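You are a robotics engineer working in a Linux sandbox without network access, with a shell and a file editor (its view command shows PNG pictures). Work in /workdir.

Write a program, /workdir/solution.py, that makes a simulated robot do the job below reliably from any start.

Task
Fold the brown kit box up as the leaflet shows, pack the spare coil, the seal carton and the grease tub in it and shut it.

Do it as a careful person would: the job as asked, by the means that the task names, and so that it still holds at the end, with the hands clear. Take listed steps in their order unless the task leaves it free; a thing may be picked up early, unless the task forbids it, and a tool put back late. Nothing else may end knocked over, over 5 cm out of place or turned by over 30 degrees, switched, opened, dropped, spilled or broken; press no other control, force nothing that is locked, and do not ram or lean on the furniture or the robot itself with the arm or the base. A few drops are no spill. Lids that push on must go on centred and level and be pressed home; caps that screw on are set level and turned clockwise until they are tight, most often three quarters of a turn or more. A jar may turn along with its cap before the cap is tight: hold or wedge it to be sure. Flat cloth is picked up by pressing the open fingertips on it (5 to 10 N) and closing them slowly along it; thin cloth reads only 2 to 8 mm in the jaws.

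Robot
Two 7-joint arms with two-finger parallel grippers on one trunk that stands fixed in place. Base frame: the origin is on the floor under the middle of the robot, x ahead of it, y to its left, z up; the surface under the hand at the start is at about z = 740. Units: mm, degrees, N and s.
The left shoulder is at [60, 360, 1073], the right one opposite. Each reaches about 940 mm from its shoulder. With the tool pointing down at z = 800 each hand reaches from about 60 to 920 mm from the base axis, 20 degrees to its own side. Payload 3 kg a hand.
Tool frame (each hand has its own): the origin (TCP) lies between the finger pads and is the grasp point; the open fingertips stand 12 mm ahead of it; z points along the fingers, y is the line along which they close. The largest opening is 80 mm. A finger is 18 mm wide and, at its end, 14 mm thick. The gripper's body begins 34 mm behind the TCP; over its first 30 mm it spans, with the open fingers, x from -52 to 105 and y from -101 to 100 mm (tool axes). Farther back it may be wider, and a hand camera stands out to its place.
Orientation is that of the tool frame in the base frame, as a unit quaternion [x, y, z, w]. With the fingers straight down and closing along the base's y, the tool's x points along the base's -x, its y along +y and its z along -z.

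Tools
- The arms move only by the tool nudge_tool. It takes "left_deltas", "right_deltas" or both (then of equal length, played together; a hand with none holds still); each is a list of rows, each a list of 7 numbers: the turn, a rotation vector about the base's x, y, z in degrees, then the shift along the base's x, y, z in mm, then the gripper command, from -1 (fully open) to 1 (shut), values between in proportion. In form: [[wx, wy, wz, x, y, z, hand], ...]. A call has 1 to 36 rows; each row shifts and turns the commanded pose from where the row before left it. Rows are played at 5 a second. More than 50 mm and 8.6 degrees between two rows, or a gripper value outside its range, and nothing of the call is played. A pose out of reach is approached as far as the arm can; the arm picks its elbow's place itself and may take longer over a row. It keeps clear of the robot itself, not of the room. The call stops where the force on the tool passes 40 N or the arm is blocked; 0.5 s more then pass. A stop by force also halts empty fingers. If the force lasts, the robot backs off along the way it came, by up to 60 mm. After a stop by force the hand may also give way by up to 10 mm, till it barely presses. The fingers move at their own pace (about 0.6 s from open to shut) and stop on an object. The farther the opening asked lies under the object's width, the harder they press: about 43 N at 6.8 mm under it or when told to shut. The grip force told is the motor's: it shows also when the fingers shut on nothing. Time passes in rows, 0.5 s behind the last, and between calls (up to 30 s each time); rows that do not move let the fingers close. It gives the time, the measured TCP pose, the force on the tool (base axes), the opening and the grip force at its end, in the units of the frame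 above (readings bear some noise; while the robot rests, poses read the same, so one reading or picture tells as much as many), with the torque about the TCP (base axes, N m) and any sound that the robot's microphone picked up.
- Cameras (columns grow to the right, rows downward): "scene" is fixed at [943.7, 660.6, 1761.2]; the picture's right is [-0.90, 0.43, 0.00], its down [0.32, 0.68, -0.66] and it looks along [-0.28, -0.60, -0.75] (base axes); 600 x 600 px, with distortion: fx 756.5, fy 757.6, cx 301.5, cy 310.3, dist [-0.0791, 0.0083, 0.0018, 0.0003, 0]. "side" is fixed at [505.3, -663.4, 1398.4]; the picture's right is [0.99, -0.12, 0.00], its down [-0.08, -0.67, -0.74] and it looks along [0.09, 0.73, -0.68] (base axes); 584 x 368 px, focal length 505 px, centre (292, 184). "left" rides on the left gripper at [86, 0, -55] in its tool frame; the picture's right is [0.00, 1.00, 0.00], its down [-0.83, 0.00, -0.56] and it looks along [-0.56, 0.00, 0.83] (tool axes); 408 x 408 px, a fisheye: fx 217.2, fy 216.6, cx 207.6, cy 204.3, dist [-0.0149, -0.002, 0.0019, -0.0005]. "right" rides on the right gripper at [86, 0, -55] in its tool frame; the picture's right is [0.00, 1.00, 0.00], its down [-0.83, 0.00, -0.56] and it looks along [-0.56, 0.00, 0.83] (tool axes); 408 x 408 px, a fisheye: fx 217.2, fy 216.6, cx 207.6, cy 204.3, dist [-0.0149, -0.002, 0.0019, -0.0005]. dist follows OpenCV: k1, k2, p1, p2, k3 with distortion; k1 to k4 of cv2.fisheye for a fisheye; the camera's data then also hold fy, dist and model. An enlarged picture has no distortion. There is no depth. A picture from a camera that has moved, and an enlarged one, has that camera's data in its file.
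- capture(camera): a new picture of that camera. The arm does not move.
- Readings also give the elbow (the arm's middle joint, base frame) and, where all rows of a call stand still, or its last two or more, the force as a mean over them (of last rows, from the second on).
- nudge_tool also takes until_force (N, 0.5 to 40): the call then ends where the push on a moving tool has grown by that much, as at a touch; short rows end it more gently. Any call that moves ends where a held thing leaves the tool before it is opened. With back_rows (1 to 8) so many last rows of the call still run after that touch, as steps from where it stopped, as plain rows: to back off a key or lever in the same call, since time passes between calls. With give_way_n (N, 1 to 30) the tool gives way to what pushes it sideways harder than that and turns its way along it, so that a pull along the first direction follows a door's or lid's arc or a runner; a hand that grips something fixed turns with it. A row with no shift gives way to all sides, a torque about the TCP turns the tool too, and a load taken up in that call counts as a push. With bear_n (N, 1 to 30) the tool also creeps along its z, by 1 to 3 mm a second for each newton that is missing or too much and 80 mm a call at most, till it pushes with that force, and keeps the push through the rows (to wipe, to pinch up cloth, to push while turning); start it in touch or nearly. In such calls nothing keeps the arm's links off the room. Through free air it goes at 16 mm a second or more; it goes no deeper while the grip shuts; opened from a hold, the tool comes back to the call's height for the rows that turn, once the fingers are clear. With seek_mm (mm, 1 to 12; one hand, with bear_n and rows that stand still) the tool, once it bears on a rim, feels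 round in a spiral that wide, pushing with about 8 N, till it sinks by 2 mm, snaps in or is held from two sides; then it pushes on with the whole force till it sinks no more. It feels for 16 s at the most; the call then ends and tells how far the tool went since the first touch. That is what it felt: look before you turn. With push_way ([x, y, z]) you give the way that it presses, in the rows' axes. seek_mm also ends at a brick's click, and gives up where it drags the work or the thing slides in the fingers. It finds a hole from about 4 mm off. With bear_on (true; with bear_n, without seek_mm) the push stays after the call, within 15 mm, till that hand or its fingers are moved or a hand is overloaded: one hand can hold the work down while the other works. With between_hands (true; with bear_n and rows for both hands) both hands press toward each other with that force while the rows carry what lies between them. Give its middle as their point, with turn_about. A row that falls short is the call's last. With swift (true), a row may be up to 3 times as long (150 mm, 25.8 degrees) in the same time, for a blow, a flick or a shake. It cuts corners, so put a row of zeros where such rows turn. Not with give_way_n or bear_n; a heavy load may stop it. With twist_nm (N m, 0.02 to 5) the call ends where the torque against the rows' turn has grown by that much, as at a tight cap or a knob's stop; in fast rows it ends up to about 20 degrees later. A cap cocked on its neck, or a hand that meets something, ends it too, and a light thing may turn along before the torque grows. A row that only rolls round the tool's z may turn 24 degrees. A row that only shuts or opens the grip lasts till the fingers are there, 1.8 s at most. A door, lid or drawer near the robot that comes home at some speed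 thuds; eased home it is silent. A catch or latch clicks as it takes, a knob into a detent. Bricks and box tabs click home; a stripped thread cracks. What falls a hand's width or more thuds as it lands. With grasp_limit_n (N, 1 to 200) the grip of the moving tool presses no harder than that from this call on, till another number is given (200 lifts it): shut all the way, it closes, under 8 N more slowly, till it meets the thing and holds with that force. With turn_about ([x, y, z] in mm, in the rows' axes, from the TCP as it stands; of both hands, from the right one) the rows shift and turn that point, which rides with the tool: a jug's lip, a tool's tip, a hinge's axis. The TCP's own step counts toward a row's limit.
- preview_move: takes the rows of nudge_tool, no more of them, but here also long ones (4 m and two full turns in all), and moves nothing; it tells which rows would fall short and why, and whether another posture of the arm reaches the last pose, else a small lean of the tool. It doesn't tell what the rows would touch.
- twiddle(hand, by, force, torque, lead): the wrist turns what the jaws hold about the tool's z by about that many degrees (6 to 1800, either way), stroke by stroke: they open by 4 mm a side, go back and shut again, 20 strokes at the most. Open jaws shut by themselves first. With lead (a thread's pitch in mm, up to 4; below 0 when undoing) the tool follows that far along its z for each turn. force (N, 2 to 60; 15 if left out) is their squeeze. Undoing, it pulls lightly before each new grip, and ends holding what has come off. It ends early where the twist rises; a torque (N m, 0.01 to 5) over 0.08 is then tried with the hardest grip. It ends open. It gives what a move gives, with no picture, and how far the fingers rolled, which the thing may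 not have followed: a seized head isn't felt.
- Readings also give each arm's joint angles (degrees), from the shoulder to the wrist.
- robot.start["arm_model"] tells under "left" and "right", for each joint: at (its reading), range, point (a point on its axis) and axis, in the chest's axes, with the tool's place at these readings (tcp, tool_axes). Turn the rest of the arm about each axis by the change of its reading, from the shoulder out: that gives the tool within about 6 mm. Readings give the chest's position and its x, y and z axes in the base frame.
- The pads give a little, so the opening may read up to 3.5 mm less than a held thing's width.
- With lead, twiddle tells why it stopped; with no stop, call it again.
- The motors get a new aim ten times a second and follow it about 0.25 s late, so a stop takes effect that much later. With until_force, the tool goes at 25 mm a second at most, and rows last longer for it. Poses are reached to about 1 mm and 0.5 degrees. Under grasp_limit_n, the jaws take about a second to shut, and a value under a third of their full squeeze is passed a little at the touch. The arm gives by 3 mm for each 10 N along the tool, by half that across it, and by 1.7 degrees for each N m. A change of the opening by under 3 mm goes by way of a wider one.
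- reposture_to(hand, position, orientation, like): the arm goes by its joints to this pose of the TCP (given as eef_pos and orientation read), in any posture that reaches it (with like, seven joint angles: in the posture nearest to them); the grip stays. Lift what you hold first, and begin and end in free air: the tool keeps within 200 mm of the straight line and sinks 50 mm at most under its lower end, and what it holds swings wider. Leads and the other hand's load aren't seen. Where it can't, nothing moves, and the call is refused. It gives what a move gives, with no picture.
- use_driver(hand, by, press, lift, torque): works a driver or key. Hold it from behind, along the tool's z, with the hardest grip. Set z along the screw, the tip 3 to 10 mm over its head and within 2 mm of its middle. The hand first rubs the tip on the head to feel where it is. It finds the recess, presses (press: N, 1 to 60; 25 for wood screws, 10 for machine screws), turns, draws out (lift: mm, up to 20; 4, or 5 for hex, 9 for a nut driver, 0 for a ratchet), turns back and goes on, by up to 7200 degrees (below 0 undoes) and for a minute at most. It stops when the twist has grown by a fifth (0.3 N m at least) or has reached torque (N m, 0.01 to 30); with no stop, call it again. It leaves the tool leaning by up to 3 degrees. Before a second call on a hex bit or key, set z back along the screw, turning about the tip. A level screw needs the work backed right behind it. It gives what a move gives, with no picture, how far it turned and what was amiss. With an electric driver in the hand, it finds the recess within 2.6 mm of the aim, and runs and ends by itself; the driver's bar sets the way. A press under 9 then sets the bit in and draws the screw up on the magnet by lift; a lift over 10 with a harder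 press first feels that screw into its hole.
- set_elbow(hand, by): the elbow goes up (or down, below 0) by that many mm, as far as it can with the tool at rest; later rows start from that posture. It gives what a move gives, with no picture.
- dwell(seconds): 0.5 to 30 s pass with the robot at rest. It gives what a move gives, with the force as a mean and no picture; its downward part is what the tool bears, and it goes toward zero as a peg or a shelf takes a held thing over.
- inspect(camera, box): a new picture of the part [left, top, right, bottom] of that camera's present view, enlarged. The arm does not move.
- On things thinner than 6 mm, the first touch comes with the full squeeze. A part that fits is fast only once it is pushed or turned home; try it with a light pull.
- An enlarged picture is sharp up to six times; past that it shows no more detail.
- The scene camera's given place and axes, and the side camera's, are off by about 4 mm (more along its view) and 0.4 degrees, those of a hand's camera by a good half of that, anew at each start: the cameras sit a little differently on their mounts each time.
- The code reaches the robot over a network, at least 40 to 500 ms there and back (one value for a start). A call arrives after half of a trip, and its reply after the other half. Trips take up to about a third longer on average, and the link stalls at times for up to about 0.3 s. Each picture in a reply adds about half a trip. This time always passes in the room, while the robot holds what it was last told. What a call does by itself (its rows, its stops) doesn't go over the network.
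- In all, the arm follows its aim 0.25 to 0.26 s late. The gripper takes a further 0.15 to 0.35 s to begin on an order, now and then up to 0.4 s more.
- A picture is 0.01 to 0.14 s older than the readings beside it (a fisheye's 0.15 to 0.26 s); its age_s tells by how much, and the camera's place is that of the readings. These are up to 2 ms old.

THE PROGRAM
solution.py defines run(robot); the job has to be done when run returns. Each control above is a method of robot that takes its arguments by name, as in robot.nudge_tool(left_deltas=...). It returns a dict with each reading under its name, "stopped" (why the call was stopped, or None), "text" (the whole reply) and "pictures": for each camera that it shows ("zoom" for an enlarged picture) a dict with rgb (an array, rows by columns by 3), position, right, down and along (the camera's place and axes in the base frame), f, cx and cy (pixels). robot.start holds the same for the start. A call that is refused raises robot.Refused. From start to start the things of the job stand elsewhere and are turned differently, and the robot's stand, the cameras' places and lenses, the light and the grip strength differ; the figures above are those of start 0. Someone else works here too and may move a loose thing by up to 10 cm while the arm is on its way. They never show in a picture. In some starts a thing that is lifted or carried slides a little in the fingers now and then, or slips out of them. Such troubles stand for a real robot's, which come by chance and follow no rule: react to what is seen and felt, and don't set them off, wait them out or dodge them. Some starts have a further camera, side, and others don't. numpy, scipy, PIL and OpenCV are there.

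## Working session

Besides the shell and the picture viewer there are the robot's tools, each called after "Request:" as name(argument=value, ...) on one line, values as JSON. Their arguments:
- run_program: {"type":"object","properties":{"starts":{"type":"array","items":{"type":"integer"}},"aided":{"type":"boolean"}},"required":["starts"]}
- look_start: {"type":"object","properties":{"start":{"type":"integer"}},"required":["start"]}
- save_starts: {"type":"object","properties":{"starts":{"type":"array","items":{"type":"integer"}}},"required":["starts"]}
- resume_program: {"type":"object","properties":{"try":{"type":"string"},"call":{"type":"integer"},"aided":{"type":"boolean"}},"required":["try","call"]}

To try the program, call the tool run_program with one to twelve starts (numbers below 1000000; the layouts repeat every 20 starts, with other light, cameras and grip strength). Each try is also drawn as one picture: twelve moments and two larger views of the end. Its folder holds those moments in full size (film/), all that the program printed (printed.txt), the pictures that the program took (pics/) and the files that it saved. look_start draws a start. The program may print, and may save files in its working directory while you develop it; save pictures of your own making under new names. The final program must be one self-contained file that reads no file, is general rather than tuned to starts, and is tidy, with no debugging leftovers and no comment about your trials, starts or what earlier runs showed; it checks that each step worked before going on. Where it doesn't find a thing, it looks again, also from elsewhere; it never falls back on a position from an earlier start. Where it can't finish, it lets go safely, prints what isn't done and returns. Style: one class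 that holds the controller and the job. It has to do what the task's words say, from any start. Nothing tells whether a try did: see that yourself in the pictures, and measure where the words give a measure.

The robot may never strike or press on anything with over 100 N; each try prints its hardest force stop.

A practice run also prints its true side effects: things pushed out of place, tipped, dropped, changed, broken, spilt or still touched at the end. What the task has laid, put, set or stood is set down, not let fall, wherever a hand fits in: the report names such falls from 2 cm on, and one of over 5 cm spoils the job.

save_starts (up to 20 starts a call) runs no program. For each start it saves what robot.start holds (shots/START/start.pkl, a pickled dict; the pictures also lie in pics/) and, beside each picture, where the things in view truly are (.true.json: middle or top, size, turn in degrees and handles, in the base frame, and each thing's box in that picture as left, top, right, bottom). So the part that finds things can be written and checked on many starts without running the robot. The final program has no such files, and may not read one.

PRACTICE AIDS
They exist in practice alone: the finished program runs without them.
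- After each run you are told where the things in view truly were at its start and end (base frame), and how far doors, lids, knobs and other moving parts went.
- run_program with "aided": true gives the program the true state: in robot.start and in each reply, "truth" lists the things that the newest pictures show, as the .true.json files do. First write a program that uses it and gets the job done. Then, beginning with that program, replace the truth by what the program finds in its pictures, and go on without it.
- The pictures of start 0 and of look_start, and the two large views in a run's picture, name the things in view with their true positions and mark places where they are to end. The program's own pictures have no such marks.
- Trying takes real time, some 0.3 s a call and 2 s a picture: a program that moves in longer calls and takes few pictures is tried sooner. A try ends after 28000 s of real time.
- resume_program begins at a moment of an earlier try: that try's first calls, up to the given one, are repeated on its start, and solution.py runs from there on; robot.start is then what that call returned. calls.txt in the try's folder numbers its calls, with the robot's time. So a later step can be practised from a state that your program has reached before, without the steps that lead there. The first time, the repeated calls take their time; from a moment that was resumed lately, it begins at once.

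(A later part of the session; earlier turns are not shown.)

View /tmp/m.png

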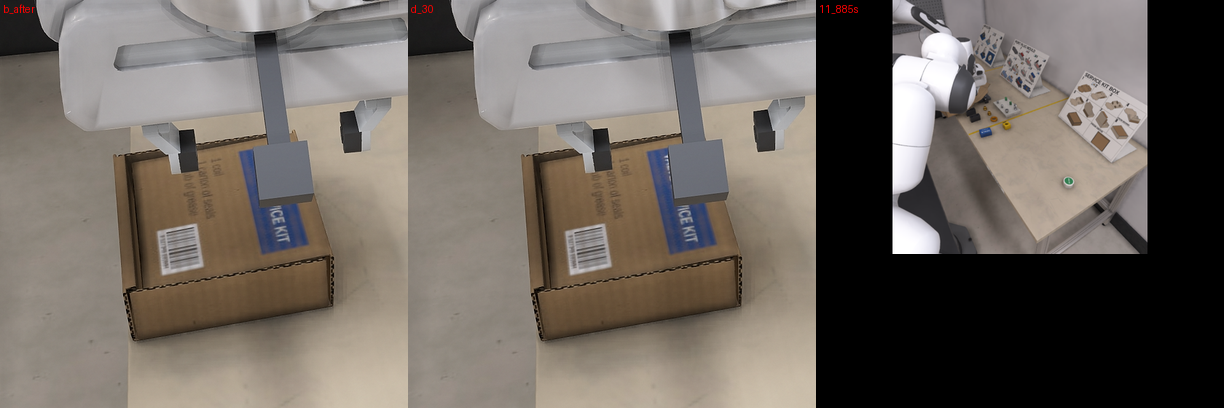

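```bash
cd /workdir && grep -E '^(3[0-7][0-9]) ## ' runs/046_start73/log.txt | cut -c1-130; grep -E '^(7[0-9][0-9]) ## ' runs/046_start61/log.txt | cut -c1-130; ls runs/046_start73/pics | head -5; grep -n capture runs/046_start73/calls.txt | awk '$0 ~ /scene/' | sed -n '8,14p' | cut -c1-100; cat dev/fk.py; python3 -c "
import pickle;v=pickle.load(open('shots/0/start.pkl','rb'));print(v['arm_model'])"
```

```text
330 ## fold the left front ear J -23,18,48,123,-6,41,-63 17,7,-5,130,16,42,-90 | | d0,0,0 
375 ## fold the left front ear AGAIN J 10,13,14,123,9,41,-73 7,7,4,130,14,42,-88 | | d0,0,0 
730 ## raise the front wall AGAIN J 19,-4,10,145,16,36,-74 21,-10,-4,151,14,37,-84 | | d0,0,0 
785 ## lock the front wall J 19,-4,10,144,16,36,-74 23,-10,-6,150,13,37,-84 | | d0,0,0 
000_left.json
000_left.png
000_right.json
000_right.png
000_scene.json
import pickle,numpy as np
from scipy.spatial.transform import Rotation as Rot
np.set_printoptions(precision=1,suppress=True,linewidth=200)
st=pickle.load(open('/workdir/shots/0/start.pkl','rb'))
AM=st['arm_model']
def fk(h,q):
    m=AM[h]; J=[dict(at=a,point=np.array(p),axis=np.array(x)) for a,p,x in zip(m['at'],m['point'],m['axis'])]; R=np.eye(3); t=np.zeros(3); pts=[]; ax=[]
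    for j,a in zip(J,q):
        p=R@j['point']+t; x=R@j['axis']; pts.append(p); ax.append(x)
        D=Rot.from_rotvec(x*np.radians(a-j['at'])).as_matrix(); R=D@R; t=D@(t-p)+p
    c=np.array([0,0,1072.9])
    return np.array(pts)+c,np.array(ax),R@m['tcp']+t+c,R@np.array(m['tool_axes']).T
if __name__=='__main__':
    for q in ([6.6,30.1,37.3,142.3,-55.3,21.8,8.4],[3.4,23.2,38.1,138.9,-67.2,26.6,15.8]):
        P,A,t,R=fk('right',q); print(P,t)
{'left': {'at': [5.81, -13.97, 8.06, 137.5, 2.33, 56.37, 12.36], 'range': [[-164.0, 164.0], [-99.0, 99.0], [-164.0, 164.0], [6.0, 174.0], [-164.0, 164.0], [-33.0, 179.0], [-209.0, 119.0]], 'point': [[60.0, 360.0, 0.0], [60.0, 360.0, 0.0], [-15.9, 367.7, 306.6], [61.8, 348.2, 326.4], [418.0, 266.8, 182.3], [418.0, 266.8, 182.3], [503.9, 248.0, 75.3]], 'axis': [[0.0, 0.0, -1.0], [0.1013, 0.9949, 0.0], [0.2402, -0.0245, -0.9704], [0.2356, 0.9713, 0.0339], [-0.8133, 0.178, 0.5539], [0.2138, 0.9769, 0.0], [0.0, 0.0, 1.0]], 'slides': [False, False, False, False, False, False, False], 'tcp': [503.9, 248.0, -24.7], 'tool_axes': [[-1.0, -0.0003, 0.0], [-0.0003, 1.0, 0.0], [0.0, 0.0, -1.0]]}, 'right': {'at': [8.39, -6.06, 5.48, 132.9, 0.72, 53.13, 13.38], 'range': [[-164.0, 164.0], [-99.0, 99.0], [-164.0, 164.0], [6.0, 174.0], [-164.0, 164.0], [-33.0, 179.0], [-209.0, 119.0]], 'point': [[60.0, -360.0, 0.0], [60.0, -360.0, 0.0], [27.0, -364.9, 314.2], [106.6, -345.2, 322.9], [453.4, -261.5, 158.5], [453.4, -261.5, 158.5], [539.0, -241.1, 51.5]], 'axis': [[0.0, 0.0, 1.0], [-0.1459, 0.9893, 0.0], [-0.1044, -0.0154, 0.9944], [-0.2392, 0.9709, -0.0101], [0.7782, 0.1855, -0.6], [-0.2318, 0.9728, 0.0], [0.0, 0.0, -1.0]], 'slides': [False, False, False, False, False, False, False], 'tcp': [539.0, -241.1, -48.5], 'tool_axes': [[-1.0, -0.0003, 0.0], [-0.0003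, 1.0, 0.0], [0.0, 0.0, -1.0]]}}
```

```bash
cd /workdir && wc -l src/*.py dev/*.py && cat src/a_head.py src/a_model.py src/b_motion.py
```

```text
   76 src/a_head.py
    4 src/a_model.py
  228 src/b_motion.py
   34 src/c_vision.py
  459 src/d_job.py
  162 dev/base.py
   20 dev/cam.py
   10 dev/e.py
   28 dev/e1.py
   15 dev/fk.py
   89 dev/late.py
   12 dev/mont.py
   15 dev/over.py
    8 dev/pv.py
  100 dev/steps.py
   20 dev/stub.py
   14 dev/t1.py
    7 dev/t2.py
   66 dev/trace.py
 1367 total
"""Folds the kit box as its leaflet shows, packs the coil, the carton and the tub, and shuts it.

Hand poses are (position, rotation, opening) in the box frame: its origin lies on the table under
the middle of the box's floor, u points to the lid, v to the left and z up. Units: mm, degrees, N.
"""
import cv2
import numpy as np
from scipy.spatial.transform import Rotation

TABLE_Z = 740.0
HANDS = ('left', 'right')
SIDE = {'left': 1, 'right': -1}
OTHER = {'left': 'right', 'right': 'left'}
U, V, Z = np.eye(3)
DOWN = np.diag([-1.0, 1.0, -1.0])
TIP = (0, 0, 12)            # middle of the fingertips, in the tool frame
HALF = 1.4                  # half the thickness of the card
CARD, TUB, COIL, CARTON = 'box', 'grease tub', 'spare coil', 'seal carton'
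SIZE = {TUB: (44, 44, 27), COIL: (44, 36, 28), CARTON: (60, 40, 26)}
PLACE = {TUB: (32, -32), COIL: (32, 36), CARTON: (-22, 0)}


def cos(angle):
    return np.cos(np.radians(angle))


def sin(angle):
    return np.sin(np.radians(angle))


def wrap(angle, period=360):
    return (angle + period / 2) % period - period / 2


def turn(axis, angle):
    return Rotation.from_rotvec(np.radians(angle) * np.asarray(axis, float)).as_matrix()


def level(angle):
    """Unit vector in the table's plane."""
    return cos(angle) * U + sin(angle) * V


def steep(angle):
    """Unit vector that rises by this angle from u."""
    return cos(angle) * U + sin(angle) * Z


def posture(camera, lean=0, way=0):
    """Fingers down, the camera toward one direction and the hand leaning toward another."""
    return turn(np.cross(Z, level(way)), lean) @ turn(Z, camera + 180) @ DOWN


def pose(point, rotation, opening=0, on=TIP):
    """The pose that puts the tool's point `on` at `point`."""
    return np.asarray(point, float) - rotation @ np.asarray(on, float), rotation, opening


def foremost(rotation, way, width=13):
    """The point of the fingertips that lies farthest along a direction."""
    x, y, _ = np.clip(6 * rotation.T @ way, -1, 1)
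    return 9 * x, width * y, 12


def standing(point, rotation, opening=0):
    """The pose whose lowest fingertip corner is at the height of `point`."""
    rise = 9 * abs(rotation[2, 0]) + (opening / 2 + 13) * abs(rotation[2, 1])
    return pose(point + rise * Z, rotation, opening)


def reared(hand_pose, angle):
    """A pose carried along with the tray as it tips up about the crease of the back wall."""
    position, rotation, opening = hand_pose
    hinge, tip = 69 * U + HALF * Z, turn(V, angle)
    return hinge + tip @ (position - hinge), tip @ rotation, opening

WING, FLAP = 94, 92
PANELS = ['front wall', 'wall top', 'inner wall', 'back wall', 'lid', 'flap'] + [
    hand + part for hand in HANDS for part in (' side', ' front ear', ' back ear', ' wing')]


class KitBoxJob:
    """The controller and the job. A blocked move raises InterruptedError; giving up, RuntimeError."""

    def __init__(self, robot):
        self.robot = robot
        self.reading = robot.start
        self.clicks = 0
        self.aim = {}
        self.opening = {hand: 80 for hand in HANDS}
        self.set_frame((500, 0), 0)
        self.fold = dict.fromkeys(PANELS, 0.0)
        self.unsure = set()
        self.tray_reared = False
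        self.limits = {}
        self.things = {}
        self.carrier = None
        for hand in HANDS:
            self.take_aim(hand)

    # ---------------------------------------------------------------- moving the hands

    def set_frame(self, middle, yaw):
        self.origin = np.array([middle[0], middle[1], TABLE_Z])
        self.yaw = wrap(yaw)
        self.axes = turn(Z, yaw)

    def local(self, hand_pose):
        """A pose in the base frame, told in the box frame."""
        position, rotation, opening = hand_pose
        return self.axes.T @ (position - self.origin), self.axes.T @ rotation, opening

    def measured(self, hand):
        return (np.array(self.reading[hand + '_eef_pos']),
                Rotation.from_quat(self.reading[hand + '_orientation']).as_matrix())

    def where(self, hand, on=TIP):
        position, rotation, _ = self.local((*self.measured(hand), 0))
        return position + rotation @ np.asarray(on, float)

    def force(self, hand):
        return self.axes.T @ self.reading[hand + '_force']

    def width(self, hand):
        return self.reading[hand + '_gripper_width']

    def shifted(self, hand, shift=(0, 0, 0), opening=None):
        position, rotation, was = self.local((*self.aim[hand], self.opening[hand]))
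        return position + shift, rotation, was if opening is None else opening

    def take_aim(self, hand, trust=1.0):
        """Draws the remembered aim toward the measured pose, allowing for the arm's give."""
        position, rotation = self.measured(hand)
        load = rotation.T @ self.reading[hand + '_force']
        loaded = np.linalg.norm(load) > 2.5
        if trust == 1:
            self.aim[hand] = position - loaded * rotation @ (load * [.15, .15, .3]), rotation
        elif not loaded:
            old_position, old_rotation = self.aim[hand]
            twist = Rotation.from_matrix(rotation @ old_rotation.T).as_rotvec()
            self.aim[hand] = (old_position + trust * (position - old_position),
                              Rotation.from_rotvec(trust * twist).as_matrix() @ old_rotation)

    def move(self, goals, step=40, swing=8, still=0, **options):
        """Leads each hand through its poses. False tells that a touch ended the move early."""
        goals = {hand: goal if isinstance(goal, list) else [goal] for hand, goal in goals.items()}
        rows = {hand: [] for hand in goals}
        aim = dict(self.aim)
        for k in range(max(map(len, goals.values()))):
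            legs, count = {}, 1
            for hand, poses in goals.items():
                position, rotation, self.opening[hand] = poses[min(k, len(poses) - 1)]
                position, rotation = self.origin + self.axes @ position, self.axes @ rotation
                twist = np.degrees(Rotation.from_matrix(rotation @ aim[hand][1].T).as_rotvec())
                shift = position - aim[hand][0]
                legs[hand], aim[hand] = np.r_[twist, shift], (position, rotation)
                count = max(count, int(np.ceil(max(np.linalg.norm(twist) / swing,
                                                   np.linalg.norm(shift) / step))))
            for hand, leg in legs.items():
                rows[hand] += [[*(leg / count).tolist(), float(1 - self.opening[hand] / 40)]] * count
        for own in rows.values():
            own += [[0] * 6 + own[-1][6:]] * still
        for first in range(0, len(own), 36):
            self.reading = self.robot.nudge_tool(
                **{hand + '_deltas': rows[hand][first:first + 36] for hand in goals}, **options)
            text, stop = self.reading['text'], self.reading['stopped'] or ''
            self.clicks += sum(line.count('click') for line in text.splitlines() if 'heard' in line)
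            if stop or 'out of reach' in text:
                for hand in goals:
                    self.take_aim(hand)
                if 'as was asked' in stop or 'held thing' in stop:
                    return False
                raise InterruptedError(stop or 'out of reach')
        for hand in goals:
            self.aim[hand] = aim[hand]
            lengths = [length for length in np.linalg.norm(np.array(rows[hand])[:, 3:6], axis=1) if length]
            if lengths:
                self.take_aim(hand, .6 if len(lengths) > 1 and max(lengths[-3:]) < 2.6 else .2)
        return True

    def go(self, hand, poses, **options):
        return self.move({hand: poses}, **options)

    def grip(self, hand, opening, still=4, **options):
        return self.go(hand, self.shifted(hand, opening=opening), still=still, **options)

    def wait(self, seconds):
        self.reading = self.robot.dwell(seconds=seconds)

    def wrist(self, hand, rotation):
        """Splits a rotation into a lean and a yaw that lies within the wrist's range."""
        rotation = self.axes @ rotation
        axis = np.cross(Z, -rotation[:, 2])
        size = np.linalg.norm(axis)
        lean = axis / (size + 1e-12) * np.arctan2(size, -rotation[2, 2])
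        x, y, _ = Rotation.from_rotvec(-lean).apply(rotation[:, 0])
        middle = -57 * SIDE[hand]
        return lean, middle + wrap(np.degrees(np.arctan2(y, x)) + 180 - middle)

    def route(self, hand, goal, height):
        """Poses that lead up to a height, across, and down to the goal."""
        start = self.shifted(hand)
        (lean0, yaw0), (lean1, yaw1) = self.wrist(hand, start[1]), self.wrist(hand, goal[1])
        first, last = (np.r_[end[0][:2], max(height, end[0][2])] for end in (start, goal))
        poses = [(first, *start[1:])] if start[0][2] < height - 1 else []
        count = 1 + int(max(abs(yaw1 - yaw0) / 7.5, np.linalg.norm(last - first) / 42,
                            np.degrees(np.linalg.norm(lean1 - lean0)) / 3))
        for k in np.linspace(0, 1, count + 1)[1:]:
            lean = Rotation.from_rotvec(lean0 + k * (lean1 - lean0)).as_matrix()
            rotation = self.axes.T @ lean @ turn(Z, yaw0 + k * (yaw1 - yaw0)) @ DOWN
            poses.append((first + k * (last - first), rotation, goal[2]))
        return poses + [goal]

    def travel(self, goals, height=110, **options):
        routes = {hand: self.route(hand, goal, height) for hand, goal in goals.items()}
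        return self.move(routes, step=45, swing=8.5, **options)

    def rise(self, hand, height=100):
        """Lifts a hand straight up, gently at first."""
        rest = max(18, height - self.shifted(hand)[0][2])
        self.go(hand, [self.shifted(hand, k * Z) for k in (2, 4, 7, 11, 18, rest)])

    def park(self, *hands):
        self.travel({hand: self.local(pose((450, 330 * SIDE[hand], TABLE_Z + 210),
                                           posture(90 * SIDE[hand]), 80)) for hand in hands}, 190)

    def creep(self, hand, way, force, most, gain=.16):
        """Pushes in small steps till the force is there; tells whether it came."""
        self.grip(hand, None, 1)
        while most > 0:
            felt = -self.force(hand) @ way
            if felt > .88 * force:
                return True
            step = np.clip((force - felt) * gain, .3, 2)
            self.go(hand, self.shifted(hand, step * way), step=.55, still=2)
            most -= step
        return False

    def skim(self, hand):
        """Brings the fingertips to just above the table, without touching it."""
        for _ in range(6):
            gap = self.where(hand)[2] - 9 * abs(self.measured(hand)[1][2, 0])
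            if .3 < gap < 1.1:
                return
            self.go(hand, self.shifted(hand, .85 * (.7 - gap) * Z), step=.8, still=2)

    def bear(self, hands, force):
        """Lowers hands that stand just above the card till each presses on it with this force."""
        for _ in range(9):
            missing = {hand: force - self.force(hand)[2] for hand in hands}
            if max(map(abs, missing.values())) < 2:
                break
            self.move({hand: self.shifted(hand, -np.clip(.33 * missing[hand], -2, 4) * Z) for hand in hands},
                      step=1.5, still=2)
        if any(self.force(hand)[2] < force / 2 or self.where(hand)[2] > 12 for hand in hands):
            raise InterruptedError('a hand does not rest on the card')

    def hold_down(self, hand, spot, rotation, opening, force=22):
        """Sets the fingertips on the card and leaves them pressing there."""
        self.travel({hand: standing(np.r_[spot, 12], rotation, opening)}, 100)
        self.go(hand, standing(np.r_[spot, 4], rotation, opening), step=2, still=2)
        self.bear([hand], force)

    def pinch(self, hand, least, most, force=200):
        """Shuts the fingers on something of a known thickness."""
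        self.grip(hand, 0, 5, grasp_limit_n=force)
        for _ in range(10):
            if self.width(hand) < most:
                break
            self.grip(hand, 0, 10)
        if not least < self.width(hand) < most:
            raise InterruptedError('the fingers do not hold what they should')

    def put_down(self, hand):
        """Lowers the thing in the hand till it stands, and lets go."""
        self.go(hand, self.shifted(hand, (-2 - self.where(hand)[2]) * Z), step=2.5, until_force=3)
        self.grip(hand, min(80, self.width(hand) + 10))
        self.carrier = None

    def withdraw(self):
        """Lets go and lifts whichever hand is low, the less loaded one first."""
        if self.carrier:
            self.put_down(self.carrier)
        for hand in sorted(HANDS, key=lambda hand: self.force(hand)[2]):
            if self.where(hand)[2] < 95:
                if self.opening[hand] == 0 and self.width(hand) > 1.5:
                    self.grip(hand, min(80, self.width(hand) + 16))
                self.rise(hand, 110)

    def recover(self):
        """After a blocked move: frees the hands and brings the arms back to their first posture."""
        for _ in range(3):
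            try:
                self.withdraw()
                for hand in sorted(HANDS, key=lambda hand: -self.where(hand)[2]):
                    self.rise(hand, 200)
                break
            except InterruptedError:
                continue
        for hand in HANDS:
            try:
                self.reading = self.robot.reposture_to(
                    hand=hand, position=[480, 280 * SIDE[hand], TABLE_Z + 260], orientation=[0, 1, 0, 0],
                    like=self.robot.start[hand + '_joint angles'])
            except self.robot.Refused:
                continue
        for hand in HANDS:
            self.take_aim(hand)
```

```bash
cd /workdir && cat src/c_vision.py dev/stub.py dev/trace.py dev/build.sh dev/e.py
```

```text
    # ---------------------------------------------------------------- seeing

    def lookout(self, hand):
        side = SIDE[hand]
        x, y, _ = self.origin + 40 * self.axes[:, 0]
        return self.local(pose((min(x, 620), y + 170 * side, TABLE_Z + 200), posture(90 * side, 10, 90 * side), 80))

    def look(self, *hands):
        """Finds the box and its folds again from the lookouts of these hands."""
        hands = hands or HANDS
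        self.travel({hand: self.lookout(hand) for hand in hands}, 170, still=2)
        self.fit_box([self.picture(hand) for hand in hands])

    def picture(self, hand):
        return self.robot.capture(camera=hand)['pictures'][hand]

    def expect(self, panel, angle):
        """Notes where a panel should have come to rest, for the next look to check."""
        self.fold[panel] = angle
        self.unsure.add(panel)

    def survey(self):
        self.travel({hand: self.local(pose((480, 200 * SIDE[hand], TABLE_Z + 290), posture(90 * SIDE[hand]), 80))
                     for hand in HANDS}, 290, still=2)
        self.fit_table([self.picture(hand) for hand in HANDS])

    def calibrate(self):
        pictures = []
        for u, camera in ((-10, 180), (130, 20)):
            self.travel({hand: pose((u, 170 * SIDE[hand], 200), posture(camera * SIDE[hand]), 80)
                         for hand in HANDS}, 170, still=2)
            pictures += [self.picture(hand) for hand in HANDS]
        self.fit_mounts(pictures)

EDGES = [347, 250, 245, 248, 353, 262, 358, 253, 357, 310, 362, 352, 263, 398, 365, 300, 253, 305, 389, 345]
LINES = [350,200,250,350,300,200,300,250,300,300,250,350,300,200,350,250,250,300,250,250]
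class Stub(Trace):
    def truth_in(s):
        s.eat(s.robot.capture(camera='scene'))
    def adopt(s):
        c, yaw, tilt = s.true_pose(); s.set_frame(c, yaw)
        for k in PANELS:
            if k in s.T: s.fold[k] = s.T[k]['now']
        for k in SIZE:
            if k in s.T: s.things[k] = np.array(s.T[k]['centre'][:2])
        s.unsure = set()
    def fit_box(s, pics): s.truth_in(); s.keep('box', pics); s.adopt()
    def fit_mounts(s, pics): s.keep('mount', pics)
    def fit_table(s, pics):
        s.truth_in(); s.keep('table', pics); s.adopt(); s.limits = dict(near=EDGES[START % 20], right=LINES[START % 20] - 640, left=LINES[START % 20])
    def locate(s, hand, thing):
        s.travel({hand: s.local(pose((*(s.things[thing] + (20, 0)), TABLE_Z + 130), posture(180), 80))}, 130, still=2)
        s.keep('thing', [s.picture(hand)], thing=thing); t = s.T[thing]
        return np.array(t['centre'][:2]), t['yaw'] + 90 * (t['size'][0] < t['size'][1])


# ======================= dev harness
import os, sys, pickle, traceback, contextlib
np.set_printoptions(precision=1, suppress=True, linewidth=200)
START = int(os.getcwd().split('start')[-1]) if 'start' in os.getcwd() else 0
TN = {'lid flap': 'flap', 'left lid wing': 'left wing', 'right lid wing': 'right wing'}
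def short(k): return ''.join(w[0] for w in k.split())
class Trace(KitBoxJob):
    def __init__(s, robot):
        s.T = {}; s.shown = {}; s.n = 0; s.fails = 0; s.tyaw = None
        super().__init__(robot); s.eat(robot.start)
    def eat(s, r):
        for t in r.get('truth', []) or []:
            k = t['name'].replace('brown kit box', '').strip(); s.T[TN.get(k, k)] = t
    def true_pose(s):
        b = s.T['']; yaw = b['yaw'] + 90
        if s.tyaw is None:
            k = [k for k in ('flap', 'lid', 'back wall', 'front wall', 'wall top', 'inner wall') if k in s.T]
            if not k: return np.array(b['centre']), yaw, b['tilt']
            k = k[0]; d = (np.array(s.T[k]['centre']) - b['centre']) * (1 if k in ('flap', 'lid', 'back wall') else -1); s.tyaw = np.degrees(np.arctan2(d[1], d[0]))
        s.tyaw += wrap(yaw - s.tyaw, 180)
        return np.array(b['centre']) + level(s.tyaw) * 69 * (cos(b['tilt']) - 1), s.tyaw, b['tilt']
    def say(s, tag, force=False):
        ch = {k: t['now'] for k, t in s.T.items() if 'now' in t and abs(t['now'] - s.shown.get(k, 0)) > 2.5}
        if not (ch or force): return
        s.shown.update(ch); o = ''
        if '' in s.T:
            c, yaw, tilt = s.true_pose(); d = s.axes.T @ (c - s.origin); o = f'd{d[0]:.0f},{d[1]:.0f},{wrap(yaw - s.yaw):.0f}' + (f' t{tilt}' if tilt else '')
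        F = ' '.join(h[0].upper() + ','.join(f'{x:.0f}' for x in s.force(h)) for h in HANDS if np.linalg.norm(s.force(h)) > 2.4)
        print(f"{s.reading['time_s']:.0f}", tag, '|', *[f'{short(k)}={v:.0f}' for k, v in sorted(ch.items())], '|', o, F, *[l for l in s.reading['text'].splitlines() if 'heard' in l], flush=True)
    def caller(s):
        f = sys._getframe(2)
        while f.f_code.co_name in ('go', 'grip', 'travel', 'move', 'rise', 'creep', 'pinch', 'park', 'wait'): f = f.f_back
        return f'{f.f_code.co_name}:{f.f_lineno}'
    def move(s, goals, **kw):
        try: ok = super().move(goals, **kw)
        except InterruptedError as e:
            s.eat(s.reading); s.say('!! ' + s.caller() + ' ' + str(e)[:150] + ' '.join(l[50:220] for l in s.reading['text'].splitlines() if 'out of reach' in l) + str([s.where(h) for h in goals]), True); raise
        s.eat(s.reading); s.say(s.caller(), 'heard' in s.reading['text'] or s.verbose); return ok
    verbose = False; most_fails = 3
    def insist(s, what, done, step, tries=4):
        n = [0]
        def st():
            if n[0] and 'straight' not in what:
                s.fails += 1
                if s.fails > s.most_fails: raise RuntimeError('too many')
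            n[0] += 1; s.say('## ' + what + (' AGAIN' if n[0] > 1 else '') + ' J ' + ' '.join(','.join(f'{x:.0f}' for x in s.reading[h + '_joint angles']) for h in HANDS), True)
            try: step()
            except InterruptedError as e: s.say('!! ' + str(e)[:30] + f" w={s.width('left')},{s.width('right')}", True); raise
        super().insist(what, done, st, tries)
    def picture(s, hand):
        r = s.robot.capture(camera=hand); s.eat(r); p = dict(r['pictures'][hand]); p['hand'] = hand; p['tool'] = s.measured(hand); return p
    def keep(s, kind, pics, **more):
        s.n += 1
        pickle.dump(dict(kind=kind, pics=pics, T=dict(s.T), pose=s.true_pose() if '' in s.T else None, origin=s.origin, yaw=s.yaw, fold=dict(s.fold), unsure=set(s.unsure), reared=s.tray_reared, things=dict(s.things), **more), open(f'v{s.n:03d}_{kind}.pkl', 'wb'))
    def zoom(s, name, pt=(0, 0, 40), r=150, cam='scene'):
        p = s.robot.start['pictures'][cam]
        d = s.origin + s.axes @ pt - p['position']; z = d @ p['along']; x = p['cx'] + p['f'] * (d @ p['right']) / z; y = p['cy'] + p['f'] * (d @ p['down']) / z; k = r * p['f'] / z
        h, w = p['rgb'].shape[:2]; r = s.robot.inspect(camera=cam, box=[int(max(0, x - k)), int(max(0, y - k)), int(min(w, x + k)), int(min(h, y + k))])
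        s.eat(r); cv2.imwrite(name + '.png', list(r['pictures'].values())[0]['rgb'][:, :, ::-1])
def launch(cls, robot):
    with open('log.txt', 'w') as f, contextlib.redirect_stdout(f):
        try:
            j = cls(robot); j.run(); j.shown = {}; j.say('END', True)
        except Exception: print(traceback.format_exc())
#!/bin/bash
# usage: build.sh [dev files...] ; final program when none are given
cd /workdir; cat src/*.py > solution.py
[ $# -gt 0 ] && cat dev/trace.py "$@" >> solution.py
python3 -m py_compile solution.py
FLAP = {140: 60, 61: 60, 78: 55, 63: 70, 73: 60, 25: 100}.get(START, 60)
class E(Stub):
    most_fails = 6
    def shut_lid(s):
        s.verbose = True
        try: super().shut_lid()
        finally:
            s.verbose = False; s.rise('left', 170); s.rise('right', 170); s.look(); s.zoom('b_after')
        s.wait(30); s.look(); s.zoom('d_30'); s.shown = {}; s.say('30s', True)
def run(robot): launch(E, robot)
```

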